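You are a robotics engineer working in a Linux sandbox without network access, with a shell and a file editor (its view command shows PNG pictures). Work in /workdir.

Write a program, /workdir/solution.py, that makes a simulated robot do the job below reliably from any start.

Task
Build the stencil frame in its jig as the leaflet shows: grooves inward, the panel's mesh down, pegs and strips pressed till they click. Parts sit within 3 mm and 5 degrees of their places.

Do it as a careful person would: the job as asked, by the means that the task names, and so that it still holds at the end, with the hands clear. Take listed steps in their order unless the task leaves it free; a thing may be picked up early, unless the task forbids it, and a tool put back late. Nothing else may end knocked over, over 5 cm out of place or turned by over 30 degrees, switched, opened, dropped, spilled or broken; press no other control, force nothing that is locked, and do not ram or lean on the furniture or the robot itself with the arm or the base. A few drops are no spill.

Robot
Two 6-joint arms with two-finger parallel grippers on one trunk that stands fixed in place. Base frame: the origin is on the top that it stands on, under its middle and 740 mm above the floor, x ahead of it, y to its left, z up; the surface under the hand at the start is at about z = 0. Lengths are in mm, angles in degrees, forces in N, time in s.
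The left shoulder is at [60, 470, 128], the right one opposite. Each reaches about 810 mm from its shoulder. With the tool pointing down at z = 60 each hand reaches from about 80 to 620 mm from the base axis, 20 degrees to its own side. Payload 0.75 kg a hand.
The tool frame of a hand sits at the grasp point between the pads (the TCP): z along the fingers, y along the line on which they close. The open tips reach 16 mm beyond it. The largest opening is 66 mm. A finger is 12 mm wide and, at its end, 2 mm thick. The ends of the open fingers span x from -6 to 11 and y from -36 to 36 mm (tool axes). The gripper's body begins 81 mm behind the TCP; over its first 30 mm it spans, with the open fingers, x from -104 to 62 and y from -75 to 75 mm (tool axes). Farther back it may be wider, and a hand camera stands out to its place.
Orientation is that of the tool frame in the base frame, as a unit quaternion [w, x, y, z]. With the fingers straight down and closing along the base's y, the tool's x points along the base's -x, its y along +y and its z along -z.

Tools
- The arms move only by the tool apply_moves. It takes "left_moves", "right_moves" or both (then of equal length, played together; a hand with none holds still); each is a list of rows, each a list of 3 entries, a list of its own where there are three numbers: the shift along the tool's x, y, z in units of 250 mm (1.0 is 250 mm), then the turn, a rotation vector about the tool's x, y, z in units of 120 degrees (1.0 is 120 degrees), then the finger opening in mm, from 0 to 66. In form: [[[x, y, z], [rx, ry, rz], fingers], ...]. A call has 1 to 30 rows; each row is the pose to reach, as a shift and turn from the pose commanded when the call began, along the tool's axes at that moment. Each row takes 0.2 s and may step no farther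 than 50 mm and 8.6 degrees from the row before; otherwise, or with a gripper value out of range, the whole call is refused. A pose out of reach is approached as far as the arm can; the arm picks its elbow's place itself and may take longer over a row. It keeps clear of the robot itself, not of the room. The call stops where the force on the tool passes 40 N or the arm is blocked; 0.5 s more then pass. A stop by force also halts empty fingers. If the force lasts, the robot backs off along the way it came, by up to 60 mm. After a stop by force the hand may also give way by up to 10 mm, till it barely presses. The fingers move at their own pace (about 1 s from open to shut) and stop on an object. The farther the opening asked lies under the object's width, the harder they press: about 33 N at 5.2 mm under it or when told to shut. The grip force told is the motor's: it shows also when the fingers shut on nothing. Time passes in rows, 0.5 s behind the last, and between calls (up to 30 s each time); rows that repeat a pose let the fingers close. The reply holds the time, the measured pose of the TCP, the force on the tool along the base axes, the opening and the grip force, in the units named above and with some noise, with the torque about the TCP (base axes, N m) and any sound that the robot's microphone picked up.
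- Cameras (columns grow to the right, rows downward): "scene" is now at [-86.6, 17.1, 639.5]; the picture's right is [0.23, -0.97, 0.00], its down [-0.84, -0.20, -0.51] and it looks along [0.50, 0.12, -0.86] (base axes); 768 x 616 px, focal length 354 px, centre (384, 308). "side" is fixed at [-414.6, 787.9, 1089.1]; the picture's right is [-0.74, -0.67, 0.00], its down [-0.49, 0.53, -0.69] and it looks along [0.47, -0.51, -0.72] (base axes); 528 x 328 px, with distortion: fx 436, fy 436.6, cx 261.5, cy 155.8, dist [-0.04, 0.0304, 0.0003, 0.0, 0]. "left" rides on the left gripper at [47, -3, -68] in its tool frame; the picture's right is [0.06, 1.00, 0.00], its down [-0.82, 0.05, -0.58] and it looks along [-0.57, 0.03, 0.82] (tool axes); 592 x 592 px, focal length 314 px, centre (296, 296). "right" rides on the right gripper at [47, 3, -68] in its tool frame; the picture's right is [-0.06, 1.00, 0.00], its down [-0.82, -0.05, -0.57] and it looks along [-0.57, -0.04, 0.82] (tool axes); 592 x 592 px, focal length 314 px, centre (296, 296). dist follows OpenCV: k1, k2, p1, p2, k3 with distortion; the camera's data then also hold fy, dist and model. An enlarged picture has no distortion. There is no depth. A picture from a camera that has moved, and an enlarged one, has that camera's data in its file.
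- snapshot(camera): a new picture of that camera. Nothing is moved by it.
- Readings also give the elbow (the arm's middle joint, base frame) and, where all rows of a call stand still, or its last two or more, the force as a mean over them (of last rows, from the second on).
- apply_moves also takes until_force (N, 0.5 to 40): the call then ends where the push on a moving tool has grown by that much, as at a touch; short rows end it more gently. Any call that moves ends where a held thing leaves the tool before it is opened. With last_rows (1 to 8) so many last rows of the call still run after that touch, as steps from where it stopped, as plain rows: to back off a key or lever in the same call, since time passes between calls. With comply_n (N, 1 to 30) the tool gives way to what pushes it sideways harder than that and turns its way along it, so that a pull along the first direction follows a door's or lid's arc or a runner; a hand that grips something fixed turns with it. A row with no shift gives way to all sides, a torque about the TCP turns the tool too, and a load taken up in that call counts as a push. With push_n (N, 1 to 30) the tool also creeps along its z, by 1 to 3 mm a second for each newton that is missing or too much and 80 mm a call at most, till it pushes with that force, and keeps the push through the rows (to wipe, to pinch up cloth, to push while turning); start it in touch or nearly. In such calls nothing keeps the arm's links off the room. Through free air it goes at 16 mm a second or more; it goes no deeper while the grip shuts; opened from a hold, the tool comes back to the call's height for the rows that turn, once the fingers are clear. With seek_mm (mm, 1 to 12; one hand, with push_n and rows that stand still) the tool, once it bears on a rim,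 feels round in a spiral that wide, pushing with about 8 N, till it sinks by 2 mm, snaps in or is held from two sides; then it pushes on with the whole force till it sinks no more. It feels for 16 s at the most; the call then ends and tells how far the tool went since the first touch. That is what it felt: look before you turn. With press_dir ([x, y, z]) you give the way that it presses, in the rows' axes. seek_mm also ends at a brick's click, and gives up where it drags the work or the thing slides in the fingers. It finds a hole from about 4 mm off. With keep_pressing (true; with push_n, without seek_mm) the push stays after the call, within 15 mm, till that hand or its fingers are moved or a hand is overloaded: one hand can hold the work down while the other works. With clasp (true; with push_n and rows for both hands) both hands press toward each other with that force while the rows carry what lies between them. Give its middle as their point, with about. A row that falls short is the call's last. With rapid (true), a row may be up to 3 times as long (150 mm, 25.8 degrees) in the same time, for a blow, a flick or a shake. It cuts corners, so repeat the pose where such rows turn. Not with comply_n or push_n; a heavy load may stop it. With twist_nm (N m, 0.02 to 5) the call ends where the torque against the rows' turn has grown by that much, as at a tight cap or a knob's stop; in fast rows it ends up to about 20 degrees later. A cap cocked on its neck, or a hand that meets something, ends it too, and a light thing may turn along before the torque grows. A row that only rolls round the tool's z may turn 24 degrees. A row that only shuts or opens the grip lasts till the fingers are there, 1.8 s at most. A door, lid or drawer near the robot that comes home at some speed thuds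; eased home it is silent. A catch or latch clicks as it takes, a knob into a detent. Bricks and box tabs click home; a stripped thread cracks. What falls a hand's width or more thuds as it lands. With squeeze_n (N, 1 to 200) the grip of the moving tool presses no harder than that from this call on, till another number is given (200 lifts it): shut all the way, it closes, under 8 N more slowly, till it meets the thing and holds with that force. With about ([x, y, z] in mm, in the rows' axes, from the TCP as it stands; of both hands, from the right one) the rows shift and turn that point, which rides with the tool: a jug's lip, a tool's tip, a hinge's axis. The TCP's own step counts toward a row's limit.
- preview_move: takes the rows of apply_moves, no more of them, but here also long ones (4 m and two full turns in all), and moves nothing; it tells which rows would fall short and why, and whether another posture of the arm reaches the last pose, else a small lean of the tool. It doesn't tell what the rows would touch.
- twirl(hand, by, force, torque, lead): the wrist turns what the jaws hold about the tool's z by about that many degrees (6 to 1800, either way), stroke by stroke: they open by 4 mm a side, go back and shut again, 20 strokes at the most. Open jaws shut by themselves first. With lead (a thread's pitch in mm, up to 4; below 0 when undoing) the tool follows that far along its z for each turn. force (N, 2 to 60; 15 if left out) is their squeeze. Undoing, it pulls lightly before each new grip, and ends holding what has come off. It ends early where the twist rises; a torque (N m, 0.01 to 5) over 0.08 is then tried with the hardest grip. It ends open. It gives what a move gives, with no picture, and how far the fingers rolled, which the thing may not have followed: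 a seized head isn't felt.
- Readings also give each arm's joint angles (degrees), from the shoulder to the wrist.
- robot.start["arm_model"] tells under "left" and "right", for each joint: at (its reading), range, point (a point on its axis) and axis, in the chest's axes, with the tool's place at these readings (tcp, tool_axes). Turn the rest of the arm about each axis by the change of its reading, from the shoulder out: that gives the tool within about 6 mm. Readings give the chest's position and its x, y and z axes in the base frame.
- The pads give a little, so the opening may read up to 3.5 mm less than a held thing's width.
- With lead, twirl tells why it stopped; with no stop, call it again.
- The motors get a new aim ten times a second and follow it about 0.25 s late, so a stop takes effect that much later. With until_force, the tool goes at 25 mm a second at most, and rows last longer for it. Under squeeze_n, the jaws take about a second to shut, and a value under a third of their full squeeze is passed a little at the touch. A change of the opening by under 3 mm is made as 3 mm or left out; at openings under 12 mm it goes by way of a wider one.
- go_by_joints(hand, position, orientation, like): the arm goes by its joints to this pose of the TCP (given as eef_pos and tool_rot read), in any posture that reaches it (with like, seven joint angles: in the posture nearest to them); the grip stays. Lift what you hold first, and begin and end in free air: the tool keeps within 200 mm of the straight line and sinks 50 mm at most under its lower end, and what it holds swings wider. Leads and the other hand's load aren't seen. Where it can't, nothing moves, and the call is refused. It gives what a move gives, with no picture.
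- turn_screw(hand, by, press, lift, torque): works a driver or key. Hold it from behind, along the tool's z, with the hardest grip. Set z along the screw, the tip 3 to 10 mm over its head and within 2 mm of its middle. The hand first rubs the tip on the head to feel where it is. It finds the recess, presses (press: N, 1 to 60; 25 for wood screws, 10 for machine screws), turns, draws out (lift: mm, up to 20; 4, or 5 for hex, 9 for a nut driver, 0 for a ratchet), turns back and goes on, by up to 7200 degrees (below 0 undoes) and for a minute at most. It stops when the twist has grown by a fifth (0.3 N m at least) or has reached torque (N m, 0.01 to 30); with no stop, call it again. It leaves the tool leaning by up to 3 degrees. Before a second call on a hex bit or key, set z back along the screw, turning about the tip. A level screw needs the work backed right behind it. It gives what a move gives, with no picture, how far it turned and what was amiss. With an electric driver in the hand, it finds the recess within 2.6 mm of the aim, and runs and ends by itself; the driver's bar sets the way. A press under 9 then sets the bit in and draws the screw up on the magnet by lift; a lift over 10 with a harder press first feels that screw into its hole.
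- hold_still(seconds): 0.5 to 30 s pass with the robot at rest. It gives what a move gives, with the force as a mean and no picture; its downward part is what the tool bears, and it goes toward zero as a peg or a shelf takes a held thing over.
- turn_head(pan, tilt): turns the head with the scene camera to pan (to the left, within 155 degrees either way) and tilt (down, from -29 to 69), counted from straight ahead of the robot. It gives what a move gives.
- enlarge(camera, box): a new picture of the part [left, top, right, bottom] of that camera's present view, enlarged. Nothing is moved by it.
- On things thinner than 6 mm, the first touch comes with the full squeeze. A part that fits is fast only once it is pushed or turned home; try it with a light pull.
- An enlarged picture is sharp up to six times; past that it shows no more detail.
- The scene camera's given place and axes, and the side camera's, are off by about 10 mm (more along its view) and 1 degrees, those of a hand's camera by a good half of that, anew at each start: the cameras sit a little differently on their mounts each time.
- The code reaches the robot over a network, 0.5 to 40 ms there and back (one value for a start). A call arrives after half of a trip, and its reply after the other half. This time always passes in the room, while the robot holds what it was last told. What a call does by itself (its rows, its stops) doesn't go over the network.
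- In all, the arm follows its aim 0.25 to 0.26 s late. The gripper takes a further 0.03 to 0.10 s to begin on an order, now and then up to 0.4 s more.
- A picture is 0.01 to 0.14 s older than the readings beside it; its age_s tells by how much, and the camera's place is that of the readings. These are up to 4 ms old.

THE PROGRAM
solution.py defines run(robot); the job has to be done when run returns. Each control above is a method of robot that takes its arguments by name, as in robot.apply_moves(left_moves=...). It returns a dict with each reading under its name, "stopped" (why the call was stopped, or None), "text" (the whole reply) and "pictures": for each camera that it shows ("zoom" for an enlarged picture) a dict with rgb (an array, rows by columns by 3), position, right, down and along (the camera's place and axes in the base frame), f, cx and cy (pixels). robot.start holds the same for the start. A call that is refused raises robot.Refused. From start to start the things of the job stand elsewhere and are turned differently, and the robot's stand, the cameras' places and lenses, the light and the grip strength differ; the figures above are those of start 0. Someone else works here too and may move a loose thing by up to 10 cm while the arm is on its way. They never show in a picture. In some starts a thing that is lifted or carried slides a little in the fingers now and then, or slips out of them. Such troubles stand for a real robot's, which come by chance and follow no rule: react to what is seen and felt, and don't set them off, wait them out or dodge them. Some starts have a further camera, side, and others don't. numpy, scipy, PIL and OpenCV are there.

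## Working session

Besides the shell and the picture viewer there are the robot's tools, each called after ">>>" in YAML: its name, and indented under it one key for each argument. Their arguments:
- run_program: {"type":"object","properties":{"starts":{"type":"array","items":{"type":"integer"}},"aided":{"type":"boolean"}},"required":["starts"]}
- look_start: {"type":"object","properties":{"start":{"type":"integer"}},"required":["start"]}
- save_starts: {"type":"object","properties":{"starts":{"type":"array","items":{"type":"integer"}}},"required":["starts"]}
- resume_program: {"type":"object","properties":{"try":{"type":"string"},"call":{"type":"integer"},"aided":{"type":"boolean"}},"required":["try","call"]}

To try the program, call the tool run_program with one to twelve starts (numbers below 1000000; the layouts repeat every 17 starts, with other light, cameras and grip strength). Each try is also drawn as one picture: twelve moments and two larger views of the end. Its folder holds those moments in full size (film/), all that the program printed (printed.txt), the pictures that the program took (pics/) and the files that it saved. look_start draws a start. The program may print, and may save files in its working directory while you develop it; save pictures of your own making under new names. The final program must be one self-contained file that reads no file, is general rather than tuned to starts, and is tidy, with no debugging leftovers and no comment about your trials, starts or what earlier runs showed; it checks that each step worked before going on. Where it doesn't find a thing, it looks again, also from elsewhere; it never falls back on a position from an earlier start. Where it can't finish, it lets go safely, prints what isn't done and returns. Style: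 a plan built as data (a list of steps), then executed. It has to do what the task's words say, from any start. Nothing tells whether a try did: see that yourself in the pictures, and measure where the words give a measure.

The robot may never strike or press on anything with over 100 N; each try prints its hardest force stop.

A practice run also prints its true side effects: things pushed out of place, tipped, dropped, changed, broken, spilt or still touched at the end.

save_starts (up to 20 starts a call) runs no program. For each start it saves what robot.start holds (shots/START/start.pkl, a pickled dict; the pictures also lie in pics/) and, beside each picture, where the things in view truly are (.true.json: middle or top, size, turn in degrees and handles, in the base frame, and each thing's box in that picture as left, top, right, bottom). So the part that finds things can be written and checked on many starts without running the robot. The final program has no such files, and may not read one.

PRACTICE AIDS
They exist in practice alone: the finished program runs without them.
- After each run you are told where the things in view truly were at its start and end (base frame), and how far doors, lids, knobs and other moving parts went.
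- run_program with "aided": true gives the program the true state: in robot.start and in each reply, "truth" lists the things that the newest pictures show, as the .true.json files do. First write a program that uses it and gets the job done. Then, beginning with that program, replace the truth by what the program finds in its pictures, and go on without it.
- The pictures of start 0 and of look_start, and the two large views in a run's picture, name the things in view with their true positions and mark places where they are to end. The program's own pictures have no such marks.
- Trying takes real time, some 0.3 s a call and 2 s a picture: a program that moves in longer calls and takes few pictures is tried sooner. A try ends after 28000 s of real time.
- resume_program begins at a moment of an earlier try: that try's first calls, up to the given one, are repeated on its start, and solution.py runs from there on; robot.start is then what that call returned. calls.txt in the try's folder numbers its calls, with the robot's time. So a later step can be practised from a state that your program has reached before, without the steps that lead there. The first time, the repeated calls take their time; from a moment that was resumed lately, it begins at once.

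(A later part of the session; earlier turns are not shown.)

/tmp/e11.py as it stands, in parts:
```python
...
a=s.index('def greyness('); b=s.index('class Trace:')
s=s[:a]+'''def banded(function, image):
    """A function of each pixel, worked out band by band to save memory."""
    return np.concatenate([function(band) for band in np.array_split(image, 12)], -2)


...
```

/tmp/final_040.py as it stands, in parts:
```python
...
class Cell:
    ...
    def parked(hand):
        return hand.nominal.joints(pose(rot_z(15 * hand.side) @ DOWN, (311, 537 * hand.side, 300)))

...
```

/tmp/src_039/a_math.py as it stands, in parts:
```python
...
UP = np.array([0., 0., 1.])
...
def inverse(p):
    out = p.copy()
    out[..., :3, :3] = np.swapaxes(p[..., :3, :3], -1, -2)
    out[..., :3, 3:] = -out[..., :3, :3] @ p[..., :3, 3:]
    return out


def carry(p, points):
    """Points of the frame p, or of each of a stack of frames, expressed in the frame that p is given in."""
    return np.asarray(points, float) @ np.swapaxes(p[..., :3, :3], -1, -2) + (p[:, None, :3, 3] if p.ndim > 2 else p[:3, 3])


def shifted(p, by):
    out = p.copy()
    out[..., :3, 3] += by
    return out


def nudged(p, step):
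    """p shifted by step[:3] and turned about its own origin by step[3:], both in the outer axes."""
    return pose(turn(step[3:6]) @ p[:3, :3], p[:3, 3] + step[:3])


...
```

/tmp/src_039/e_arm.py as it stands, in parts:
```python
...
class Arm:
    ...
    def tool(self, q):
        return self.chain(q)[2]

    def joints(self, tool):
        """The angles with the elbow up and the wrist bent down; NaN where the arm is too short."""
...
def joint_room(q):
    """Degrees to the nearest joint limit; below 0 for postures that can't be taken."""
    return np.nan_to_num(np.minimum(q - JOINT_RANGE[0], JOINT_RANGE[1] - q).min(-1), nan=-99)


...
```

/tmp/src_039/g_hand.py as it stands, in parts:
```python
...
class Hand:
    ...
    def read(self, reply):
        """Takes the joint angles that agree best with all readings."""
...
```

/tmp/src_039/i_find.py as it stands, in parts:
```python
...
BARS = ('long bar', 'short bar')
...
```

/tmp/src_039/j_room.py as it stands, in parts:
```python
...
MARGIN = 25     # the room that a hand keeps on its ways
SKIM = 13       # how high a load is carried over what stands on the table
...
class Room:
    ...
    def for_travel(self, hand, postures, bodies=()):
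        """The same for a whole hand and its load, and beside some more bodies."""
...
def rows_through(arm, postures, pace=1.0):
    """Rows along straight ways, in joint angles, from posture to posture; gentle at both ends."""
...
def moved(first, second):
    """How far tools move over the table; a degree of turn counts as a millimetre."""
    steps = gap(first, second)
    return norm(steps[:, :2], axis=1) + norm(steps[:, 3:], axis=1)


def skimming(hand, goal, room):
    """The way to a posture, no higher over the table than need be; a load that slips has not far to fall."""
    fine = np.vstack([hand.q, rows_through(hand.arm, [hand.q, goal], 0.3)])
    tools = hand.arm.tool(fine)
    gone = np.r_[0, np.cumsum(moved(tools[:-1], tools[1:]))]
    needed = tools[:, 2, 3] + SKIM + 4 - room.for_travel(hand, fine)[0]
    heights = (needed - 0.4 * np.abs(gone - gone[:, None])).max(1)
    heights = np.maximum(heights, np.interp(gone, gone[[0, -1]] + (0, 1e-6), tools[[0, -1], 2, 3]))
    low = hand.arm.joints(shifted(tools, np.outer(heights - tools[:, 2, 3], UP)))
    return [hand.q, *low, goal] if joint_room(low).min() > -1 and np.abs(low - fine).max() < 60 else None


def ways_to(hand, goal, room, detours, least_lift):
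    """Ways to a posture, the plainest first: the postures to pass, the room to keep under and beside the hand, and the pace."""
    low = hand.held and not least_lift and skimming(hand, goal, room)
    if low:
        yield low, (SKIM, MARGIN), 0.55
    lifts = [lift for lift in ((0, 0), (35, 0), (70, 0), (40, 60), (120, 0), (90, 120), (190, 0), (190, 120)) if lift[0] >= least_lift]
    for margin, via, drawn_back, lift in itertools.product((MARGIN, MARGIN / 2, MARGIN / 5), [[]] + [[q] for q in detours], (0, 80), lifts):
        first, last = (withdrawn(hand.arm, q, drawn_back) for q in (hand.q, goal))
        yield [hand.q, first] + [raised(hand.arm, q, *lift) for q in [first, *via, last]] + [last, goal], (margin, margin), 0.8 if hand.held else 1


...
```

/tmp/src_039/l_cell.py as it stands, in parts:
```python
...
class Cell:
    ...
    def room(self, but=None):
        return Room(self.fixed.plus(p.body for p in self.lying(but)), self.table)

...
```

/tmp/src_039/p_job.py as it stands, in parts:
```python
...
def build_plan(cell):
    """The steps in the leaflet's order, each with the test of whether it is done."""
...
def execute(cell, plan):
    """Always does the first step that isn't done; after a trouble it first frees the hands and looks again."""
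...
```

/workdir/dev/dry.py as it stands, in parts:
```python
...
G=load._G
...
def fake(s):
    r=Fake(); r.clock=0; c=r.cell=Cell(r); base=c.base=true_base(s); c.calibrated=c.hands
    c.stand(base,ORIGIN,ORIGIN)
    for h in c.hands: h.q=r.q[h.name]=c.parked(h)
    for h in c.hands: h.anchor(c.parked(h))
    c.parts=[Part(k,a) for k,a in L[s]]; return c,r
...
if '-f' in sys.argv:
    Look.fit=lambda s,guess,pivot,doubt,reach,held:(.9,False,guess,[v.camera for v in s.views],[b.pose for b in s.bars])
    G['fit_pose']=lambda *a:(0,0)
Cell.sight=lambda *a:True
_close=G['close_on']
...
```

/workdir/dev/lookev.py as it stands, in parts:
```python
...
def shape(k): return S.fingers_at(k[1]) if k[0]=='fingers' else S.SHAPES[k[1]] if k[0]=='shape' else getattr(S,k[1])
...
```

```bash
cd /workdir && cat > dev/heights.py <<'E'
"""heights.py STARTS: dry runs; prints how high loads are carried (lowest point of the load's top height)."""
import sys; sys.argv.append('-f'); sys.path.insert(0,'/workdir/dev')
from dry import *
_route=G['route']; LOG=[]
def route(hand,goal,room,bodies,detours,least):
    t=time.time(); r=_route(hand,goal,room,bodies,detours,least)
    if hand.held and r is not None:
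        z=(hand.arm.tool(r)@inverse(hand.grip))[:,2,3]; e=(hand.arm.tool(np.array([hand.q,goal]))@inverse(hand.grip))[:,2,3]
        LOG.append((hand.held.kind,round(z.max()),round(e.max()),len(r),round(time.time()-t,1)))
    return r
G['route']=route
for s in [int(a) for a in sys.argv[1:] if a[0]!='-']:
    c,r=fake(s%17); t0=time.time(); LOG.clear(); rng=np.random.default_rng(s)
    if s>16:
        for p in c.parts:
            if p.kind=='panel': p.pose=nudged(p.pose,np.r_[rng.uniform(-15,15,2),0,0,0,rng.uniform(-25,25)])
    plan=build_plan(c); execute(c,plan)
    print(s,[p.name for p in plan if not p.done()][:1],len(LOG),[l for l in LOG if l[1]>max(l[2]+15,110) or l[0]=='panel' or l[0] in BARS and l[1]>110],'cpu',round(time.time()-t0),flush=True)
E
export OMP_NUM_THREADS=1; (python3 dev/heights.py 0 1 2 3 4 5 6 7 8 > /tmp/h1.txt 2>&1 &  python3 dev/heights.py 9 10 11 12 13 14 15 16 > /tmp/h2.txt 2>&1; wait); cat /tmp/h1.txt /tmp/h2.txt
```

```text
seat long bar 1: not enough values to unpack (expected 6, got 5)
TROUBLE seat long bar 1 not enough values to unpack (expected 6, got 5) 7 Traceback (most recent call last):
  File "/workdir/src/p_job.py", line 69, in execute
    step.action()
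    ~~~~~~~~~~~^^
  File "/workdir/src/o_skill.py", line 300, in fit_part
    hand = pick_up(cell, part, part.kind == kind)
  File "/workdir/src/o_skill.py", line 94, in pick_up
    watch_held(cell, hand, grips=[as_it_lay] if part.kind == 'strip' else [])
    ~~~~~~~~~~^^^^^^^^^^^^^^^^^^^^^^^^^^^^^^^^^^^^^^^^^^^^^^^^^^^^^^^^^^^^^^^
  File "/workdir/src/n_watch.py", line 125, in watch_held
    if look.best(guesses, pivot, IN_FINGERS, True) <= SURE[part.kind] * 0.8:
       ~~~~~~~~~^^^^^^^^^^^^^^^^^^^^^^^^^^^^^^^^^^
  File "/workdir/src/n_watch.py", line 99, in best
    score, self.jig_amiss, lost, at, cameras, bars = max(fits, key=lambda fit: fit[0])
    ^^^^^^^^^^^^^^^^^^^^^^^^^^^^^^^^^^^^^^^^^^^^^^
ValueError: not enough values to unpack (expected 6, got 5)

seat long bar 1: not enough values to unpack (expected 6, got 5)
TROUBLE seat long bar 1 not enough values to unpack (expected 6, got 5) 8 Traceback (most recent call last):
  File "/workdir/src/p_job.py", line 63, in execute
    free_hands(cell)
    ~~~~~~~~~~^^^^^^
  File "/workdir/src/p_job.py", line 22, in free_hands
    watch_held(cell, hand)
    ~~~~~~~~~~^^^^^^^^^^^^
  File "/workdir/src/n_watch.py", line 125, in watch_held
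    if look.best(guesses, pivot, IN_FINGERS, True) <= SURE[part.kind] * 0.8:
       ~~~~~~~~~^^^^^^^^^^^^^^^^^^^^^^^^^^^^^^^^^^
  File "/workdir/src/n_watch.py", line 99, in best
    score, self.jig_amiss, lost, at, cameras, bars = max(fits, key=lambda fit: fit[0])
    ^^^^^^^^^^^^^^^^^^^^^^^^^^^^^^^^^^^^^^^^^^^^^^
ValueError: not enough values to unpack (expected 6, got 5)

seat long bar 1: not enough values to unpack (expected 6, got 5)
TROUBLE seat long bar 1 not enough values to unpack (expected 6, got 5) 9 Traceback (most recent call last):
  File "/workdir/src/p_job.py", line 63, in execute
    free_hands(cell)
    ~~~~~~~~~~^^^^^^
  File "/workdir/src/p_job.py", line 22, in free_hands
    watch_held(cell, hand)
    ~~~~~~~~~~^^^^^^^^^^^^
  File "/workdir/src/n_watch.py", line 125, in watch_held
    if look.best(guesses, pivot, IN_FINGERS, True) <= SURE[part.kind] * 0.8:
       ~~~~~~~~~^^^^^^^^^^^^^^^^^^^^^^^^^^^^^^^^^^
  File "/workdir/src/n_watch.py", line 99, in best
    score, self.jig_amiss, lost, at, cameras, bars = max(fits, key=lambda fit: fit[0])
    ^^^^^^^^^^^^^^^^^^^^^^^^^^^^^^^^^^^^^^^^^^^^^^
ValueError: not enough values to unpack (expected 6, got 5)

seat long bar 1: not enough values to unpack (expected 6, got 5)
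TROUBLE seat long bar 1 not enough values to unpack (expected 6, got 5) 10 Traceback (most recent call last):
  File "/workdir/src/p_job.py", line 63, in execute
    free_hands(cell)
    ~~~~~~~~~~^^^^^^
  File "/workdir/src/p_job.py", line 22, in free_hands
    watch_held(cell, hand)
    ~~~~~~~~~~^^^^^^^^^^^^
  File "/workdir/src/n_watch.py", line 125, in watch_held
    if look.best(guesses, pivot, IN_FINGERS, True) <= SURE[part.kind] * 0.8:
       ~~~~~~~~~^^^^^^^^^^^^^^^^^^^^^^^^^^^^^^^^^^
  File "/workdir/src/n_watch.py", line 99, in best
    score, self.jig_amiss, lost, at, cameras, bars = max(fits, key=lambda fit: fit[0])
    ^^^^^^^^^^^^^^^^^^^^^^^^^^^^^^^^^^^^^^^^^^^^^^
ValueError: not enough values to unpack (expected 6, got 5)

seat long bar 1: not enough values to unpack (expected 6, got 5)
TROUBLE seat long bar 1 not enough values to unpack (expected 6, got 5) 11 Traceback (most recent call last):
  File "/workdir/src/p_job.py", line 63, in execute
    free_hands(cell)
    ~~~~~~~~~~^^^^^^
  File "/workdir/src/p_job.py", line 22, in free_hands
    watch_held(cell, hand)
    ~~~~~~~~~~^^^^^^^^^^^^
  File "/workdir/src/n_watch.py", line 125, in watch_held
    if look.best(guesses, pivot, IN_FINGERS, True) <= SURE[part.kind] * 0.8:
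       ~~~~~~~~~^^^^^^^^^^^^^^^^^^^^^^^^^^^^^^^^^^
  File "/workdir/src/n_watch.py", line 99, in best
    score, self.jig_amiss, lost, at, cameras, bars = max(fits, key=lambda fit: fit[0])
    ^^^^^^^^^^^^^^^^^^^^^^^^^^^^^^^^^^^^^^^^^^^^^^
ValueError: not enough values to unpack (expected 6, got 5)

seat long bar 1: not enough values to unpack (expected 6, got 5)
TROUBLE seat long bar 1 not enough values to unpack (expected 6, got 5) 12 Traceback (most recent call last):
  File "/workdir/src/p_job.py", line 63, in execute
    free_hands(cell)
    ~~~~~~~~~~^^^^^^
  File "/workdir/src/p_job.py", line 22, in free_hands
    watch_held(cell, hand)
    ~~~~~~~~~~^^^^^^^^^^^^
  File "/workdir/src/n_watch.py", line 125, in watch_held
    if look.best(guesses, pivot, IN_FINGERS, True) <= SURE[part.kind] * 0.8:
       ~~~~~~~~~^^^^^^^^^^^^^^^^^^^^^^^^^^^^^^^^^^
  File "/workdir/src/n_watch.py", line 99, in best
    score, self.jig_amiss, lost, at, cameras, bars = max(fits, key=lambda fit: fit[0])
    ^^^^^^^^^^^^^^^^^^^^^^^^^^^^^^^^^^^^^^^^^^^^^^
ValueError: not enough values to unpack (expected 6, got 5)

seat long bar 1: not enough values to unpack (expected 6, got 5)
TROUBLE seat long bar 1 not enough values to unpack (expected 6, got 5) 13 Traceback (most recent call last):
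  File "/workdir/src/p_job.py", line 63, in execute
    free_hands(cell)
    ~~~~~~~~~~^^^^^^
  File "/workdir/src/p_job.py", line 22, in free_hands
    watch_held(cell, hand)
    ~~~~~~~~~~^^^^^^^^^^^^
  File "/workdir/src/n_watch.py", line 125, in watch_held
    if look.best(guesses, pivot, IN_FINGERS, True) <= SURE[part.kind] * 0.8:
       ~~~~~~~~~^^^^^^^^^^^^^^^^^^^^^^^^^^^^^^^^^^
  File "/workdir/src/n_watch.py", line 99, in best
    score, self.jig_amiss, lost, at, cameras, bars = max(fits, key=lambda fit: fit[0])
    ^^^^^^^^^^^^^^^^^^^^^^^^^^^^^^^^^^^^^^^^^^^^^^
ValueError: not enough values to unpack (expected 6, got 5)

seat long bar 1: not enough values to unpack (expected 6, got 5)
TROUBLE seat long bar 1 not enough values to unpack (expected 6, got 5) 14 Traceback (most recent call last):
  File "/workdir/src/p_job.py", line 63, in execute
    free_hands(cell)
    ~~~~~~~~~~^^^^^^
  File "/workdir/src/p_job.py", line 22, in free_hands
    watch_held(cell, hand)
    ~~~~~~~~~~^^^^^^^^^^^^
  File "/workdir/src/n_watch.py", line 125, in watch_held
    if look.best(guesses, pivot, IN_FINGERS, True) <= SURE[part.kind] * 0.8:
       ~~~~~~~~~^^^^^^^^^^^^^^^^^^^^^^^^^^^^^^^^^^
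  File "/workdir/src/n_watch.py", line 99, in best
    score, self.jig_amiss, lost, at, cameras, bars = max(fits, key=lambda fit: fit[0])
    ^^^^^^^^^^^^^^^^^^^^^^^^^^^^^^^^^^^^^^^^^^^^^^
ValueError: not enough values to unpack (expected 6, got 5)

seat long bar 1: not enough values to unpack (expected 6, got 5)
TROUBLE seat long bar 1 not enough values to unpack (expected 6, got 5) 15 Traceback (most recent call last):
  File "/workdir/src/p_job.py", line 63, in execute
    free_hands(cell)
    ~~~~~~~~~~^^^^^^
  File "/workdir/src/p_job.py", line 22, in free_hands
    watch_held(cell, hand)
    ~~~~~~~~~~^^^^^^^^^^^^
  File "/workdir/src/n_watch.py", line 125, in watch_held
    if look.best(guesses, pivot, IN_FINGERS, True) <= SURE[part.kind] * 0.8:
       ~~~~~~~~~^^^^^^^^^^^^^^^^^^^^^^^^^^^^^^^^^^
  File "/workdir/src/n_watch.py", line 99, in best
    score, self.jig_amiss, lost, at, cameras, bars = max(fits, key=lambda fit: fit[0])
    ^^^^^^^^^^^^^^^^^^^^^^^^^^^^^^^^^^^^^^^^^^^^^^
ValueError: not enough values to unpack (expected 6, got 5)

seat long bar 1: not enough values to unpack (expected 6, got 5)
TROUBLE seat long bar 1 not enough values to unpack (expected 6, got 5) 16 Traceback (most recent call last):
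  File "/workdir/src/p_job.py", line 63, in execute
    free_hands(cell)
    ~~~~~~~~~~^^^^^^
  File "/workdir/src/p_job.py", line 22, in free_hands
    watch_held(cell, hand)
    ~~~~~~~~~~^^^^^^^^^^^^
  File "/workdir/src/n_watch.py", line 125, in watch_held
    if look.best(guesses, pivot, IN_FINGERS, True) <= SURE[part.kind] * 0.8:
       ~~~~~~~~~^^^^^^^^^^^^^^^^^^^^^^^^^^^^^^^^^^
  File "/workdir/src/n_watch.py", line 99, in best
    score, self.jig_amiss, lost, at, cameras, bars = max(fits, key=lambda fit: fit[0])
    ^^^^^^^^^^^^^^^^^^^^^^^^^^^^^^^^^^^^^^^^^^^^^^
ValueError: not enough values to unpack (expected 6, got 5)

seat long bar 1: not enough values to unpack (expected 6, got 5)
TROUBLE seat long bar 1 not enough values to unpack (expected 6, got 5) 17 Traceback (most recent call last):
  File "/workdir/src/p_job.py", line 63, in execute
    free_hands(cell)
    ~~~~~~~~~~^^^^^^
  File "/workdir/src/p_job.py", line 22, in free_hands
    watch_held(cell, hand)
    ~~~~~~~~~~^^^^^^^^^^^^
  File "/workdir/src/n_watch.py", line 125, in watch_held
    if look.best(guesses, pivot, IN_FINGERS, True) <= SURE[part.kind] * 0.8:
       ~~~~~~~~~^^^^^^^^^^^^^^^^^^^^^^^^^^^^^^^^^^
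  File "/workdir/src/n_watch.py", line 99, in best
    score, self.jig_amiss, lost, at, cameras, bars = max(fits, key=lambda fit: fit[0])
    ^^^^^^^^^^^^^^^^^^^^^^^^^^^^^^^^^^^^^^^^^^^^^^
ValueError: not enough values to unpack (expected 6, got 5)

seat long bar 1: not enough values to unpack (expected 6, got 5)
TROUBLE seat long bar 1 not enough values to unpack (expected 6, got 5) 18 Traceback (most recent call last):
  File "/workdir/src/p_job.py", line 63, in execute
    free_hands(cell)
    ~~~~~~~~~~^^^^^^
  File "/workdir/src/p_job.py", line 22, in free_hands
    watch_held(cell, hand)
    ~~~~~~~~~~^^^^^^^^^^^^
  File "/workdir/src/n_watch.py", line 125, in watch_held
    if look.best(guesses, pivot, IN_FINGERS, True) <= SURE[part.kind] * 0.8:
       ~~~~~~~~~^^^^^^^^^^^^^^^^^^^^^^^^^^^^^^^^^^
  File "/workdir/src/n_watch.py", line 99, in best
    score, self.jig_amiss, lost, at, cameras, bars = max(fits, key=lambda fit: fit[0])
    ^^^^^^^^^^^^^^^^^^^^^^^^^^^^^^^^^^^^^^^^^^^^^^
ValueError: not enough values to unpack (expected 6, got 5)

seat long bar 1: not enough values to unpack (expected 6, got 5)
TROUBLE seat long bar 1 not enough values to unpack (expected 6, got 5) 19 Traceback (most recent call last):
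  File "/workdir/src/p_job.py", line 63, in execute
    free_hands(cell)
    ~~~~~~~~~~^^^^^^
  File "/workdir/src/p_job.py", line 22, in free_hands
    watch_held(cell, hand)
    ~~~~~~~~~~^^^^^^^^^^^^
  File "/workdir/src/n_watch.py", line 125, in watch_held
    if look.best(guesses, pivot, IN_FINGERS, True) <= SURE[part.kind] * 0.8:
       ~~~~~~~~~^^^^^^^^^^^^^^^^^^^^^^^^^^^^^^^^^^
  File "/workdir/src/n_watch.py", line 99, in best
    score, self.jig_amiss, lost, at, cameras, bars = max(fits, key=lambda fit: fit[0])
    ^^^^^^^^^^^^^^^^^^^^^^^^^^^^^^^^^^^^^^^^^^^^^^
ValueError: not enough values to unpack (expected 6, got 5)

seat long bar 1: not enough values to unpack (expected 6, got 5)
TROUBLE seat long bar 1 not enough values to unpack (expected 6, got 5) 20 Traceback (most recent call last):
  File "/workdir/src/p_job.py", line 63, in execute
    free_hands(cell)
    ~~~~~~~~~~^^^^^^
  File "/workdir/src/p_job.py", line 22, in free_hands
    watch_held(cell, hand)
    ~~~~~~~~~~^^^^^^^^^^^^
  File "/workdir/src/n_watch.py", line 125, in watch_held
    if look.best(guesses, pivot, IN_FINGERS, True) <= SURE[part.kind] * 0.8:
       ~~~~~~~~~^^^^^^^^^^^^^^^^^^^^^^^^^^^^^^^^^^
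  File "/workdir/src/n_watch.py", line 99, in best
    score, self.jig_amiss, lost, at, cameras, bars = max(fits, key=lambda fit: fit[0])
    ^^^^^^^^^^^^^^^^^^^^^^^^^^^^^^^^^^^^^^^^^^^^^^
ValueError: not enough values to unpack (expected 6, got 5)

0 ['seat long bar 1'] 0 [] cpu 1
seat long bar 1: not enough values to unpack (expected 6, got 5)
TROUBLE seat long bar 1 not enough values to unpack (expected 6, got 5) 7 Traceback (most recent call last):
  File "/workdir/src/p_job.py", line 69, in execute
    step.action()
    ~~~~~~~~~~~^^
  File "/workdir/src/o_skill.py", line 300, in fit_part
    hand = pick_up(cell, part, part.kind == kind)
  File "/workdir/src/o_skill.py", line 94, in pick_up
    watch_held(cell, hand, grips=[as_it_lay] if part.kind == 'strip' else [])
    ~~~~~~~~~~^^^^^^^^^^^^^^^^^^^^^^^^^^^^^^^^^^^^^^^^^^^^^^^^^^^^^^^^^^^^^^^
  File "/workdir/src/n_watch.py", line 125, in watch_held
    if look.best(guesses, pivot, IN_FINGERS, True) <= SURE[part.kind] * 0.8:
       ~~~~~~~~~^^^^^^^^^^^^^^^^^^^^^^^^^^^^^^^^^^
  File "/workdir/src/n_watch.py", line 99, in best
    score, self.jig_amiss, lost, at, cameras, bars = max(fits, key=lambda fit: fit[0])
    ^^^^^^^^^^^^^^^^^^^^^^^^^^^^^^^^^^^^^^^^^^^^^^
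ValueError: not enough values to unpack (expected 6, got 5)

seat long bar 1: not enough values to unpack (expected 6, got 5)
TROUBLE seat long bar 1 not enough values to unpack (expected 6, got 5) 8 Traceback (most recent call last):
  File "/workdir/src/p_job.py", line 63, in execute
    free_hands(cell)
    ~~~~~~~~~~^^^^^^
  File "/workdir/src/p_job.py", line 22, in free_hands
    watch_held(cell, hand)
    ~~~~~~~~~~^^^^^^^^^^^^
  File "/workdir/src/n_watch.py", line 125, in watch_held
    if look.best(guesses, pivot, IN_FINGERS, True) <= SURE[part.kind] * 0.8:
       ~~~~~~~~~^^^^^^^^^^^^^^^^^^^^^^^^^^^^^^^^^^
  File "/workdir/src/n_watch.py", line 99, in best
    score, self.jig_amiss, lost, at, cameras, bars = max(fits, key=lambda fit: fit[0])
    ^^^^^^^^^^^^^^^^^^^^^^^^^^^^^^^^^^^^^^^^^^^^^^
ValueError: not enough values to unpack (expected 6, got 5)

seat long bar 1: not enough values to unpack (expected 6, got 5)
TROUBLE seat long bar 1 not enough values to unpack (expected 6, got 5) 9 Traceback (most recent call last):
  File "/workdir/src/p_job.py", line 63, in execute
    free_hands(cell)
    ~~~~~~~~~~^^^^^^
  File "/workdir/src/p_job.py", line 22, in free_hands
    watch_held(cell, hand)
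    ~~~~~~~~~~^^^^^^^^^^^^
  File "/workdir/src/n_watch.py", line 125, in watch_held
    if look.best(guesses, pivot, IN_FINGERS, True) <= SURE[part.kind] * 0.8:
       ~~~~~~~~~^^^^^^^^^^^^^^^^^^^^^^^^^^^^^^^^^^
  File "/workdir/src/n_watch.py", line 99, in best
    score, self.jig_amiss, lost, at, cameras, bars = max(fits, key=lambda fit: fit[0])
    ^^^^^^^^^^^^^^^^^^^^^^^^^^^^^^^^^^^^^^^^^^^^^^
ValueError: not enough values to unpack (expected 6, got 5)

seat long bar 1: not enough values to unpack (expected 6, got 5)
TROUBLE seat long bar 1 not enough values to unpack (expected 6, got 5) 10 Traceback (most recent call last):
  File "/workdir/src/p_job.py", line 63, in execute
    free_hands(cell)
    ~~~~~~~~~~^^^^^^
  File "/workdir/src/p_job.py", line 22, in free_hands
    watch_held(cell, hand)
    ~~~~~~~~~~^^^^^^^^^^^^
  File "/workdir/src/n_watch.py", line 125, in watch_held
    if look.best(guesses, pivot, IN_FINGERS, True) <= SURE[part.kind] * 0.8:
       ~~~~~~~~~^^^^^^^^^^^^^^^^^^^^^^^^^^^^^^^^^^
  File "/workdir/src/n_watch.py", line 99, in best
    score, self.jig_amiss, lost, at, cameras, bars = max(fits, key=lambda fit: fit[0])
    ^^^^^^^^^^^^^^^^^^^^^^^^^^^^^^^^^^^^^^^^^^^^^^
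< truncated lines 292-3565 >
ValueError: not enough values to unpack (expected 6, got 5)

seat long bar 1: not enough values to unpack (expected 6, got 5)
TROUBLE seat long bar 1 not enough values to unpack (expected 6, got 5) 17 Traceback (most recent call last):
  File "/workdir/src/p_job.py", line 63, in execute
    free_hands(cell)
    ~~~~~~~~~~^^^^^^
  File "/workdir/src/p_job.py", line 22, in free_hands
    watch_held(cell, hand)
    ~~~~~~~~~~^^^^^^^^^^^^
  File "/workdir/src/n_watch.py", line 125, in watch_held
    if look.best(guesses, pivot, IN_FINGERS, True) <= SURE[part.kind] * 0.8:
       ~~~~~~~~~^^^^^^^^^^^^^^^^^^^^^^^^^^^^^^^^^^
  File "/workdir/src/n_watch.py", line 99, in best
    score, self.jig_amiss, lost, at, cameras, bars = max(fits, key=lambda fit: fit[0])
    ^^^^^^^^^^^^^^^^^^^^^^^^^^^^^^^^^^^^^^^^^^^^^^
ValueError: not enough values to unpack (expected 6, got 5)

seat long bar 1: not enough values to unpack (expected 6, got 5)
TROUBLE seat long bar 1 not enough values to unpack (expected 6, got 5) 18 Traceback (most recent call last):
  File "/workdir/src/p_job.py", line 63, in execute
    free_hands(cell)
    ~~~~~~~~~~^^^^^^
  File "/workdir/src/p_job.py", line 22, in free_hands
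    watch_held(cell, hand)
    ~~~~~~~~~~^^^^^^^^^^^^
  File "/workdir/src/n_watch.py", line 125, in watch_held
    if look.best(guesses, pivot, IN_FINGERS, True) <= SURE[part.kind] * 0.8:
       ~~~~~~~~~^^^^^^^^^^^^^^^^^^^^^^^^^^^^^^^^^^
  File "/workdir/src/n_watch.py", line 99, in best
    score, self.jig_amiss, lost, at, cameras, bars = max(fits, key=lambda fit: fit[0])
    ^^^^^^^^^^^^^^^^^^^^^^^^^^^^^^^^^^^^^^^^^^^^^^
ValueError: not enough values to unpack (expected 6, got 5)

seat long bar 1: not enough values to unpack (expected 6, got 5)
TROUBLE seat long bar 1 not enough values to unpack (expected 6, got 5) 19 Traceback (most recent call last):
  File "/workdir/src/p_job.py", line 63, in execute
    free_hands(cell)
    ~~~~~~~~~~^^^^^^
  File "/workdir/src/p_job.py", line 22, in free_hands
    watch_held(cell, hand)
    ~~~~~~~~~~^^^^^^^^^^^^
  File "/workdir/src/n_watch.py", line 125, in watch_held
    if look.best(guesses, pivot, IN_FINGERS, True) <= SURE[part.kind] * 0.8:
       ~~~~~~~~~^^^^^^^^^^^^^^^^^^^^^^^^^^^^^^^^^^
  File "/workdir/src/n_watch.py", line 99, in best
    score, self.jig_amiss, lost, at, cameras, bars = max(fits, key=lambda fit: fit[0])
    ^^^^^^^^^^^^^^^^^^^^^^^^^^^^^^^^^^^^^^^^^^^^^^
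ValueError: not enough values to unpack (expected 6, got 5)

seat long bar 1: not enough values to unpack (expected 6, got 5)
TROUBLE seat long bar 1 not enough values to unpack (expected 6, got 5) 20 Traceback (most recent call last):
  File "/workdir/src/p_job.py", line 63, in execute
    free_hands(cell)
    ~~~~~~~~~~^^^^^^
  File "/workdir/src/p_job.py", line 22, in free_hands
    watch_held(cell, hand)
    ~~~~~~~~~~^^^^^^^^^^^^
  File "/workdir/src/n_watch.py", line 125, in watch_held
    if look.best(guesses, pivot, IN_FINGERS, True) <= SURE[part.kind] * 0.8:
       ~~~~~~~~~^^^^^^^^^^^^^^^^^^^^^^^^^^^^^^^^^^
  File "/workdir/src/n_watch.py", line 99, in best
    score, self.jig_amiss, lost, at, cameras, bars = max(fits, key=lambda fit: fit[0])
    ^^^^^^^^^^^^^^^^^^^^^^^^^^^^^^^^^^^^^^^^^^^^^^
ValueError: not enough values to unpack (expected 6, got 5)

15 ['seat long bar 1'] 0 [] cpu 1
seat long bar 1: not enough values to unpack (expected 6, got 5)
TROUBLE seat long bar 1 not enough values to unpack (expected 6, got 5) 8 Traceback (most recent call last):
  File "/workdir/src/p_job.py", line 69, in execute
    step.action()
    ~~~~~~~~~~~^^
  File "/workdir/src/o_skill.py", line 300, in fit_part
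    hand = pick_up(cell, part, part.kind == kind)
  File "/workdir/src/o_skill.py", line 94, in pick_up
    watch_held(cell, hand, grips=[as_it_lay] if part.kind == 'strip' else [])
    ~~~~~~~~~~^^^^^^^^^^^^^^^^^^^^^^^^^^^^^^^^^^^^^^^^^^^^^^^^^^^^^^^^^^^^^^^
  File "/workdir/src/n_watch.py", line 125, in watch_held
    if look.best(guesses, pivot, IN_FINGERS, True) <= SURE[part.kind] * 0.8:
       ~~~~~~~~~^^^^^^^^^^^^^^^^^^^^^^^^^^^^^^^^^^
  File "/workdir/src/n_watch.py", line 99, in best
    score, self.jig_amiss, lost, at, cameras, bars = max(fits, key=lambda fit: fit[0])
    ^^^^^^^^^^^^^^^^^^^^^^^^^^^^^^^^^^^^^^^^^^^^^^
ValueError: not enough values to unpack (expected 6, got 5)

seat long bar 1: not enough values to unpack (expected 6, got 5)
TROUBLE seat long bar 1 not enough values to unpack (expected 6, got 5) 9 Traceback (most recent call last):
  File "/workdir/src/p_job.py", line 63, in execute
    free_hands(cell)
    ~~~~~~~~~~^^^^^^
  File "/workdir/src/p_job.py", line 22, in free_hands
    watch_held(cell, hand)
    ~~~~~~~~~~^^^^^^^^^^^^
  File "/workdir/src/n_watch.py", line 125, in watch_held
    if look.best(guesses, pivot, IN_FINGERS, True) <= SURE[part.kind] * 0.8:
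       ~~~~~~~~~^^^^^^^^^^^^^^^^^^^^^^^^^^^^^^^^^^
  File "/workdir/src/n_watch.py", line 99, in best
    score, self.jig_amiss, lost, at, cameras, bars = max(fits, key=lambda fit: fit[0])
    ^^^^^^^^^^^^^^^^^^^^^^^^^^^^^^^^^^^^^^^^^^^^^^
ValueError: not enough values to unpack (expected 6, got 5)

seat long bar 1: not enough values to unpack (expected 6, got 5)
TROUBLE seat long bar 1 not enough values to unpack (expected 6, got 5) 10 Traceback (most recent call last):
  File "/workdir/src/p_job.py", line 63, in execute
    free_hands(cell)
    ~~~~~~~~~~^^^^^^
  File "/workdir/src/p_job.py", line 22, in free_hands
    watch_held(cell, hand)
    ~~~~~~~~~~^^^^^^^^^^^^
  File "/workdir/src/n_watch.py", line 125, in watch_held
    if look.best(guesses, pivot, IN_FINGERS, True) <= SURE[part.kind] * 0.8:
       ~~~~~~~~~^^^^^^^^^^^^^^^^^^^^^^^^^^^^^^^^^^
  File "/workdir/src/n_watch.py", line 99, in best
    score, self.jig_amiss, lost, at, cameras, bars = max(fits, key=lambda fit: fit[0])
    ^^^^^^^^^^^^^^^^^^^^^^^^^^^^^^^^^^^^^^^^^^^^^^
ValueError: not enough values to unpack (expected 6, got 5)

seat long bar 1: not enough values to unpack (expected 6, got 5)
TROUBLE seat long bar 1 not enough values to unpack (expected 6, got 5) 11 Traceback (most recent call last):
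  File "/workdir/src/p_job.py", line 63, in execute
    free_hands(cell)
    ~~~~~~~~~~^^^^^^
  File "/workdir/src/p_job.py", line 22, in free_hands
    watch_held(cell, hand)
    ~~~~~~~~~~^^^^^^^^^^^^
  File "/workdir/src/n_watch.py", line 125, in watch_held
    if look.best(guesses, pivot, IN_FINGERS, True) <= SURE[part.kind] * 0.8:
       ~~~~~~~~~^^^^^^^^^^^^^^^^^^^^^^^^^^^^^^^^^^
  File "/workdir/src/n_watch.py", line 99, in best
    score, self.jig_amiss, lost, at, cameras, bars = max(fits, key=lambda fit: fit[0])
    ^^^^^^^^^^^^^^^^^^^^^^^^^^^^^^^^^^^^^^^^^^^^^^
ValueError: not enough values to unpack (expected 6, got 5)

seat long bar 1: not enough values to unpack (expected 6, got 5)
TROUBLE seat long bar 1 not enough values to unpack (expected 6, got 5) 12 Traceback (most recent call last):
  File "/workdir/src/p_job.py", line 63, in execute
    free_hands(cell)
    ~~~~~~~~~~^^^^^^
  File "/workdir/src/p_job.py", line 22, in free_hands
    watch_held(cell, hand)
    ~~~~~~~~~~^^^^^^^^^^^^
  File "/workdir/src/n_watch.py", line 125, in watch_held
    if look.best(guesses, pivot, IN_FINGERS, True) <= SURE[part.kind] * 0.8:
       ~~~~~~~~~^^^^^^^^^^^^^^^^^^^^^^^^^^^^^^^^^^
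  File "/workdir/src/n_watch.py", line 99, in best
    score, self.jig_amiss, lost, at, cameras, bars = max(fits, key=lambda fit: fit[0])
    ^^^^^^^^^^^^^^^^^^^^^^^^^^^^^^^^^^^^^^^^^^^^^^
ValueError: not enough values to unpack (expected 6, got 5)

seat long bar 1: not enough values to unpack (expected 6, got 5)
TROUBLE seat long bar 1 not enough values to unpack (expected 6, got 5) 13 Traceback (most recent call last):
  File "/workdir/src/p_job.py", line 63, in execute
    free_hands(cell)
    ~~~~~~~~~~^^^^^^
  File "/workdir/src/p_job.py", line 22, in free_hands
    watch_held(cell, hand)
    ~~~~~~~~~~^^^^^^^^^^^^
  File "/workdir/src/n_watch.py", line 125, in watch_held
    if look.best(guesses, pivot, IN_FINGERS, True) <= SURE[part.kind] * 0.8:
       ~~~~~~~~~^^^^^^^^^^^^^^^^^^^^^^^^^^^^^^^^^^
  File "/workdir/src/n_watch.py", line 99, in best
    score, self.jig_amiss, lost, at, cameras, bars = max(fits, key=lambda fit: fit[0])
    ^^^^^^^^^^^^^^^^^^^^^^^^^^^^^^^^^^^^^^^^^^^^^^
ValueError: not enough values to unpack (expected 6, got 5)

seat long bar 1: not enough values to unpack (expected 6, got 5)
TROUBLE seat long bar 1 not enough values to unpack (expected 6, got 5) 14 Traceback (most recent call last):
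  File "/workdir/src/p_job.py", line 63, in execute
    free_hands(cell)
    ~~~~~~~~~~^^^^^^
  File "/workdir/src/p_job.py", line 22, in free_hands
    watch_held(cell, hand)
    ~~~~~~~~~~^^^^^^^^^^^^
  File "/workdir/src/n_watch.py", line 125, in watch_held
    if look.best(guesses, pivot, IN_FINGERS, True) <= SURE[part.kind] * 0.8:
       ~~~~~~~~~^^^^^^^^^^^^^^^^^^^^^^^^^^^^^^^^^^
  File "/workdir/src/n_watch.py", line 99, in best
    score, self.jig_amiss, lost, at, cameras, bars = max(fits, key=lambda fit: fit[0])
    ^^^^^^^^^^^^^^^^^^^^^^^^^^^^^^^^^^^^^^^^^^^^^^
ValueError: not enough values to unpack (expected 6, got 5)

seat long bar 1: not enough values to unpack (expected 6, got 5)
TROUBLE seat long bar 1 not enough values to unpack (expected 6, got 5) 15 Traceback (most recent call last):
  File "/workdir/src/p_job.py", line 63, in execute
    free_hands(cell)
    ~~~~~~~~~~^^^^^^
  File "/workdir/src/p_job.py", line 22, in free_hands
    watch_held(cell, hand)
    ~~~~~~~~~~^^^^^^^^^^^^
  File "/workdir/src/n_watch.py", line 125, in watch_held
    if look.best(guesses, pivot, IN_FINGERS, True) <= SURE[part.kind] * 0.8:
       ~~~~~~~~~^^^^^^^^^^^^^^^^^^^^^^^^^^^^^^^^^^
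  File "/workdir/src/n_watch.py", line 99, in best
    score, self.jig_amiss, lost, at, cameras, bars = max(fits, key=lambda fit: fit[0])
    ^^^^^^^^^^^^^^^^^^^^^^^^^^^^^^^^^^^^^^^^^^^^^^
ValueError: not enough values to unpack (expected 6, got 5)

seat long bar 1: not enough values to unpack (expected 6, got 5)
TROUBLE seat long bar 1 not enough values to unpack (expected 6, got 5) 16 Traceback (most recent call last):
  File "/workdir/src/p_job.py", line 63, in execute
    free_hands(cell)
    ~~~~~~~~~~^^^^^^
  File "/workdir/src/p_job.py", line 22, in free_hands
    watch_held(cell, hand)
    ~~~~~~~~~~^^^^^^^^^^^^
  File "/workdir/src/n_watch.py", line 125, in watch_held
    if look.best(guesses, pivot, IN_FINGERS, True) <= SURE[part.kind] * 0.8:
       ~~~~~~~~~^^^^^^^^^^^^^^^^^^^^^^^^^^^^^^^^^^
  File "/workdir/src/n_watch.py", line 99, in best
    score, self.jig_amiss, lost, at, cameras, bars = max(fits, key=lambda fit: fit[0])
    ^^^^^^^^^^^^^^^^^^^^^^^^^^^^^^^^^^^^^^^^^^^^^^
ValueError: not enough values to unpack (expected 6, got 5)

seat long bar 1: not enough values to unpack (expected 6, got 5)
TROUBLE seat long bar 1 not enough values to unpack (expected 6, got 5) 17 Traceback (most recent call last):
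  File "/workdir/src/p_job.py", line 63, in execute
    free_hands(cell)
    ~~~~~~~~~~^^^^^^
  File "/workdir/src/p_job.py", line 22, in free_hands
    watch_held(cell, hand)
    ~~~~~~~~~~^^^^^^^^^^^^
  File "/workdir/src/n_watch.py", line 125, in watch_held
    if look.best(guesses, pivot, IN_FINGERS, True) <= SURE[part.kind] * 0.8:
       ~~~~~~~~~^^^^^^^^^^^^^^^^^^^^^^^^^^^^^^^^^^
  File "/workdir/src/n_watch.py", line 99, in best
    score, self.jig_amiss, lost, at, cameras, bars = max(fits, key=lambda fit: fit[0])
    ^^^^^^^^^^^^^^^^^^^^^^^^^^^^^^^^^^^^^^^^^^^^^^
ValueError: not enough values to unpack (expected 6, got 5)

seat long bar 1: not enough values to unpack (expected 6, got 5)
TROUBLE seat long bar 1 not enough values to unpack (expected 6, got 5) 18 Traceback (most recent call last):
  File "/workdir/src/p_job.py", line 63, in execute
    free_hands(cell)
    ~~~~~~~~~~^^^^^^
  File "/workdir/src/p_job.py", line 22, in free_hands
    watch_held(cell, hand)
    ~~~~~~~~~~^^^^^^^^^^^^
  File "/workdir/src/n_watch.py", line 125, in watch_held
    if look.best(guesses, pivot, IN_FINGERS, True) <= SURE[part.kind] * 0.8:
       ~~~~~~~~~^^^^^^^^^^^^^^^^^^^^^^^^^^^^^^^^^^
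  File "/workdir/src/n_watch.py", line 99, in best
    score, self.jig_amiss, lost, at, cameras, bars = max(fits, key=lambda fit: fit[0])
    ^^^^^^^^^^^^^^^^^^^^^^^^^^^^^^^^^^^^^^^^^^^^^^
ValueError: not enough values to unpack (expected 6, got 5)

seat long bar 1: not enough values to unpack (expected 6, got 5)
TROUBLE seat long bar 1 not enough values to unpack (expected 6, got 5) 19 Traceback (most recent call last):
  File "/workdir/src/p_job.py", line 63, in execute
    free_hands(cell)
    ~~~~~~~~~~^^^^^^
  File "/workdir/src/p_job.py", line 22, in free_hands
    watch_held(cell, hand)
    ~~~~~~~~~~^^^^^^^^^^^^
  File "/workdir/src/n_watch.py", line 125, in watch_held
    if look.best(guesses, pivot, IN_FINGERS, True) <= SURE[part.kind] * 0.8:
       ~~~~~~~~~^^^^^^^^^^^^^^^^^^^^^^^^^^^^^^^^^^
  File "/workdir/src/n_watch.py", line 99, in best
    score, self.jig_amiss, lost, at, cameras, bars = max(fits, key=lambda fit: fit[0])
    ^^^^^^^^^^^^^^^^^^^^^^^^^^^^^^^^^^^^^^^^^^^^^^
ValueError: not enough values to unpack (expected 6, got 5)

seat long bar 1: not enough values to unpack (expected 6, got 5)
TROUBLE seat long bar 1 not enough values to unpack (expected 6, got 5) 20 Traceback (most recent call last):
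  File "/workdir/src/p_job.py", line 63, in execute
    free_hands(cell)
    ~~~~~~~~~~^^^^^^
  File "/workdir/src/p_job.py", line 22, in free_hands
    watch_held(cell, hand)
    ~~~~~~~~~~^^^^^^^^^^^^
  File "/workdir/src/n_watch.py", line 125, in watch_held
    if look.best(guesses, pivot, IN_FINGERS, True) <= SURE[part.kind] * 0.8:
       ~~~~~~~~~^^^^^^^^^^^^^^^^^^^^^^^^^^^^^^^^^^
  File "/workdir/src/n_watch.py", line 99, in best
    score, self.jig_amiss, lost, at, cameras, bars = max(fits, key=lambda fit: fit[0])
    ^^^^^^^^^^^^^^^^^^^^^^^^^^^^^^^^^^^^^^^^^^^^^^
ValueError: not enough values to unpack (expected 6, got 5)

seat long bar 1: not enough values to unpack (expected 6, got 5)
TROUBLE seat long bar 1 not enough values to unpack (expected 6, got 5) 21 Traceback (most recent call last):
  File "/workdir/src/p_job.py", line 63, in execute
    free_hands(cell)
    ~~~~~~~~~~^^^^^^
  File "/workdir/src/p_job.py", line 22, in free_hands
    watch_held(cell, hand)
    ~~~~~~~~~~^^^^^^^^^^^^
  File "/workdir/src/n_watch.py", line 125, in watch_held
    if look.best(guesses, pivot, IN_FINGERS, True) <= SURE[part.kind] * 0.8:
       ~~~~~~~~~^^^^^^^^^^^^^^^^^^^^^^^^^^^^^^^^^^
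  File "/workdir/src/n_watch.py", line 99, in best
    score, self.jig_amiss, lost, at, cameras, bars = max(fits, key=lambda fit: fit[0])
    ^^^^^^^^^^^^^^^^^^^^^^^^^^^^^^^^^^^^^^^^^^^^^^
ValueError: not enough values to unpack (expected 6, got 5)

16 ['seat long bar 1'] 0 [] cpu 1
```

```bash
cd /workdir && sed -i 's/(.9,False,guess,\[v.camera/(.9,False,[False]*len(s.bars),guess,[v.camera/' dev/dry.py && sed -i "s/^Cell.sight=lambda \*a:True/Cell.sight=lambda *a:True\nG['gauge_frame']=lambda *a:None/" dev/dry.py && sed -n 99,110p src/n_watch.py
export OMP_NUM_THREADS=1; timeout 500 python3 dev/heights.py 15 2>&1 | cut -c1-400 | head -12
```

```text
        score, self.jig_amiss, lost, at, cameras, bars = max(fits, key=lambda fit: fit[0])
        self.frames = {}
        for hand, view, camera in zip(self.hands, self.views, cameras):
            self.frames[hand], view.camera = view.camera @ inverse(camera), camera
        if score > SURE[self.part.kind] * 0.8:
            self.part.pose = at
            for bar, found in zip(self.bars, () if self.jig_amiss else bars):
                bar.pose = found
                if bar in lost:
                    self.seek_bar(bar)
        return score

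15 [] 19 [('long bar', 127, 67, 47, 0.0), ('short bar', 143, 68, 55, 0.1), ('peg', 159, 122, 20, 0.0), ('panel', 270, 73, 36, 0.1), ('strip', 116, 77, 22, 0.0)] cpu 22
```

```bash
cd /workdir && export OMP_NUM_THREADS=1; (python3 dev/heights.py 0 1 2 3 4 5 6 7 8 > /tmp/h1.txt 2>&1 &  python3 dev/heights.py 9 10 11 12 13 14 16 > /tmp/h2.txt 2>&1; wait); cat /tmp/h1.txt /tmp/h2.txt | cut -c1-330 | head -24
```

```text
0 [] 21 [('panel', 108, 73, 46, 0.1), ('strip', 183, 115, 21, 0.0)] cpu 21
1 [] 22 [('long bar', 187, 67, 41, 0.1), ('short bar', 184, 95, 24, 0.1), ('panel', 142, 73, 19, 0.1)] cpu 21
2 [] 21 [('short bar', 183, 95, 23, 0.1), ('panel', 102, 73, 19, 0.0)] cpu 22
3 [] 20 [('long bar', 187, 67, 55, 0.1), ('panel', 193, 73, 26, 0.1), ('strip', 144, 77, 15, 0.0)] cpu 20
4 [] 21 [('long bar', 118, 67, 50, 0.0), ('short bar', 131, 114, 67, 0.0), ('short bar', 111, 114, 14, 0.0), ('panel', 163, 73, 28, 0.1)] cpu 21
5 [] 18 [('long bar', 114, 67, 37, 0.1), ('panel', 191, 73, 23, 0.1)] cpu 18
seat peg 4: a peg cannot be brought to its place
TROUBLE seat peg 4 a peg cannot be brought to its place 189 [('fit_part', 305), ('bring', 285)]
6 [] 20 [('long bar', 280, 91, 37, 0.1), ('short bar', 157, 68, 24, 0.1), ('peg', 115, 92, 79, 0.0), ('panel', 145, 73, 19, 0.1), ('strip', 144, 77, 46, 0.1)] cpu 24
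7 [] 21 [('long bar', 257, 67, 48, 0.1), ('short bar', 185, 96, 32, 0.1), ('panel', 142, 73, 25, 0.1)] cpu 21
8 [] 22 [('long bar', 151, 67, 38, 0.1), ('short bar', 134, 101, 19, 0.0), ('panel', 107, 73, 44, 0.1)] cpu 20
9 [] 20 [('panel', 107, 73, 38, 0.1)] cpu 21
10 [] 20 [('short bar', 134, 95, 22, 0.1), ('panel', 143, 73, 40, 0.1), ('strip', 199, 77, 23, 0.0)] cpu 21
11 [] 20 [('long bar', 160, 67, 39, 0.1), ('panel', 193, 73, 21, 0.1), ('strip', 159, 121, 21, 0.0)] cpu 20
12 [] 21 [('peg', 146, 114, 19, 0.0), ('panel', 102, 73, 51, 0.1), ('strip', 149, 110, 55, 0.1)] cpu 20
13 [] 22 [('long bar', 114, 67, 37, 0.1), ('peg', 154, 137, 49, 0.0), ('panel', 314, 73, 34, 1.2), ('strip', 196, 76, 21, 0.0)] cpu 22
14 [] 20 [('short bar', 191, 101, 26, 0.1), ('panel', 143, 73, 42, 0.1)] cpu 20
16 [] 20 [('long bar', 131, 67, 60, 0.1), ('long bar', 273, 67, 48, 0.1), ('panel', 271, 73, 65, 0.2), ('strip', 116, 76, 19, 0.0), ('strip', 112, 76, 62, 0.1)] cpu 26
```

```bash
cd /workdir && python3 - <<'E'
import sys; sys.path.insert(0,'dev')
from sub import sub
s=open('src/j_room.py').read()
a=s.index('def skimming('); b=s.index('    lifts = [lift for')
new='''def skimming(hand, postures, room):
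    """The way through some postures, no higher over the table than need be, and a cost for its height and length."""
    fine = np.vstack([hand.q, rows_through(hand.arm, postures, 0.3)])
    tools = hand.arm.tool(fine)
    gone = np.r_[0, np.cumsum(moved(tools[:-1], tools[1:]))]
    needed = tools[:, 2, 3] + SKIM + 4 - room.for_travel(hand, fine)[0]
    needed[[0, -1]] = np.maximum(needed, tools[:, 2, 3])[[0, -1]]
    heights = (needed - 0.4 * np.abs(gone - gone[:, None])).max(1)
    tools = shifted(tools, np.outer(heights - tools[:, 2, 3], UP))
    low, load = hand.arm.joints(tools), carry(tools @ inverse(hand.grip), hand.held.shape.box)[..., 2].max(1)
    possible = joint_room(low).min() > -1 and np.abs(np.diff(low, axis=0)).max() < 15
    return load.max() + load[1:] @ np.diff(gone) / 1000 if possible else np.inf, [hand.q, *low, postures[-1]]


def low_ways(hand, goal, room):
    """Ways for a load, straight or bent aside, the lowest first: what slips has then not far to fall."""
    rng = np.random.default_rng(3)
    shares = np.sort(rng.uniform(-0.3, 1.3, (80, 2, 1)) + rng.normal(0, 0.2, (80, 2, 6)), axis=1).clip(0, 1)
    aside = (rng.normal(0, 60, (80, 1, 3)) + rng.normal(0, 35, (80, 2, 3))) * (1, 1, 0)
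    bends = hand.arm.joints(shifted(hand.arm.tool(hand.q + shares * (goal - hand.q)), aside))
    ways = [skimming(hand, [hand.q, *via, goal], room) for via in [[], *bends[joint_room(bends).min(1) > 0]]]
    return [way for cost, way in sorted(ways, key=lambda way: way[0]) if np.isfinite(cost)]


def ways_to(hand, goal, room, detours, least_lift):
    """Ways to a posture, the plainest first: the postures to pass, the room to keep under and beside the hand, and the pace."""
    for way in low_ways(hand, goal, room) if hand.held and not least_lift else ():
        yield way, (SKIM, MARGIN), 0.55
'''
open('src/j_room.py','w').write(s[:a]+new+s[b:])
E
grep -n "def shifted" -A6 src/a_math.py
export OMP_NUM_THREADS=1; (python3 dev/heights.py 0 1 2 3 4 5 6 7 8 > /tmp/h1.txt 2>&1 &  python3 dev/heights.py 9 10 11 12 13 14 15 16 > /tmp/h2.txt 2>&1; wait); cat /tmp/h1.txt /tmp/h2.txt | cut -c1-330 | head -24
```

```text
54:def shifted(p, by):
55-    out = p.copy()
56-    out[..., :3, 3] += by
57-    return out
58-
59-
60-def nudged(p, step):
0 [] 21 [('panel', 102, 73, 66, 1.4)] cpu 28
1 [] 22 [('short bar', 112, 95, 28, 0.7), ('panel', 102, 73, 26, 0.7)] cpu 30
2 [] 21 [('panel', 102, 73, 19, 0.5)] cpu 29
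3 [] 20 [('long bar', 117, 67, 70, 1.3), ('panel', 101, 73, 36, 0.7)] cpu 28
4 [] 21 [('short bar', 118, 114, 68, 0.8), ('panel', 103, 73, 46, 1.7)] cpu 32
5 [] 18 [('panel', 102, 73, 25, 0.8)] cpu 25
6 [] 19 [('short bar', 157, 68, 24, 0.6), ('panel', 101, 73, 27, 0.4)] cpu 31
7 [] 21 [('panel', 103, 73, 32, 0.9)] cpu 31
8 [] 22 [('panel', 102, 73, 61, 1.2)] cpu 29
9 [] 20 [('panel', 93, 73, 53, 1.1)] cpu 28
10 [] 20 [('panel', 102, 73, 52, 1.2)] cpu 29
11 [] 20 [('panel', 101, 73, 26, 0.6)] cpu 28
12 [] 21 [('panel', 102, 73, 51, 1.0)] cpu 28
13 [] 22 [('panel', 103, 73, 32, 1.2)] cpu 29
14 [] 20 [('panel', 102, 73, 62, 0.9)] cpu 27
15 [] 19 [('long bar', 122, 67, 51, 0.5), ('panel', 109, 73, 43, 0.6)] cpu 30
16 [] 20 [('long bar', 144, 67, 65, 0.4), ('panel', 108, 73, 86, 1.4)] cpu 36
```

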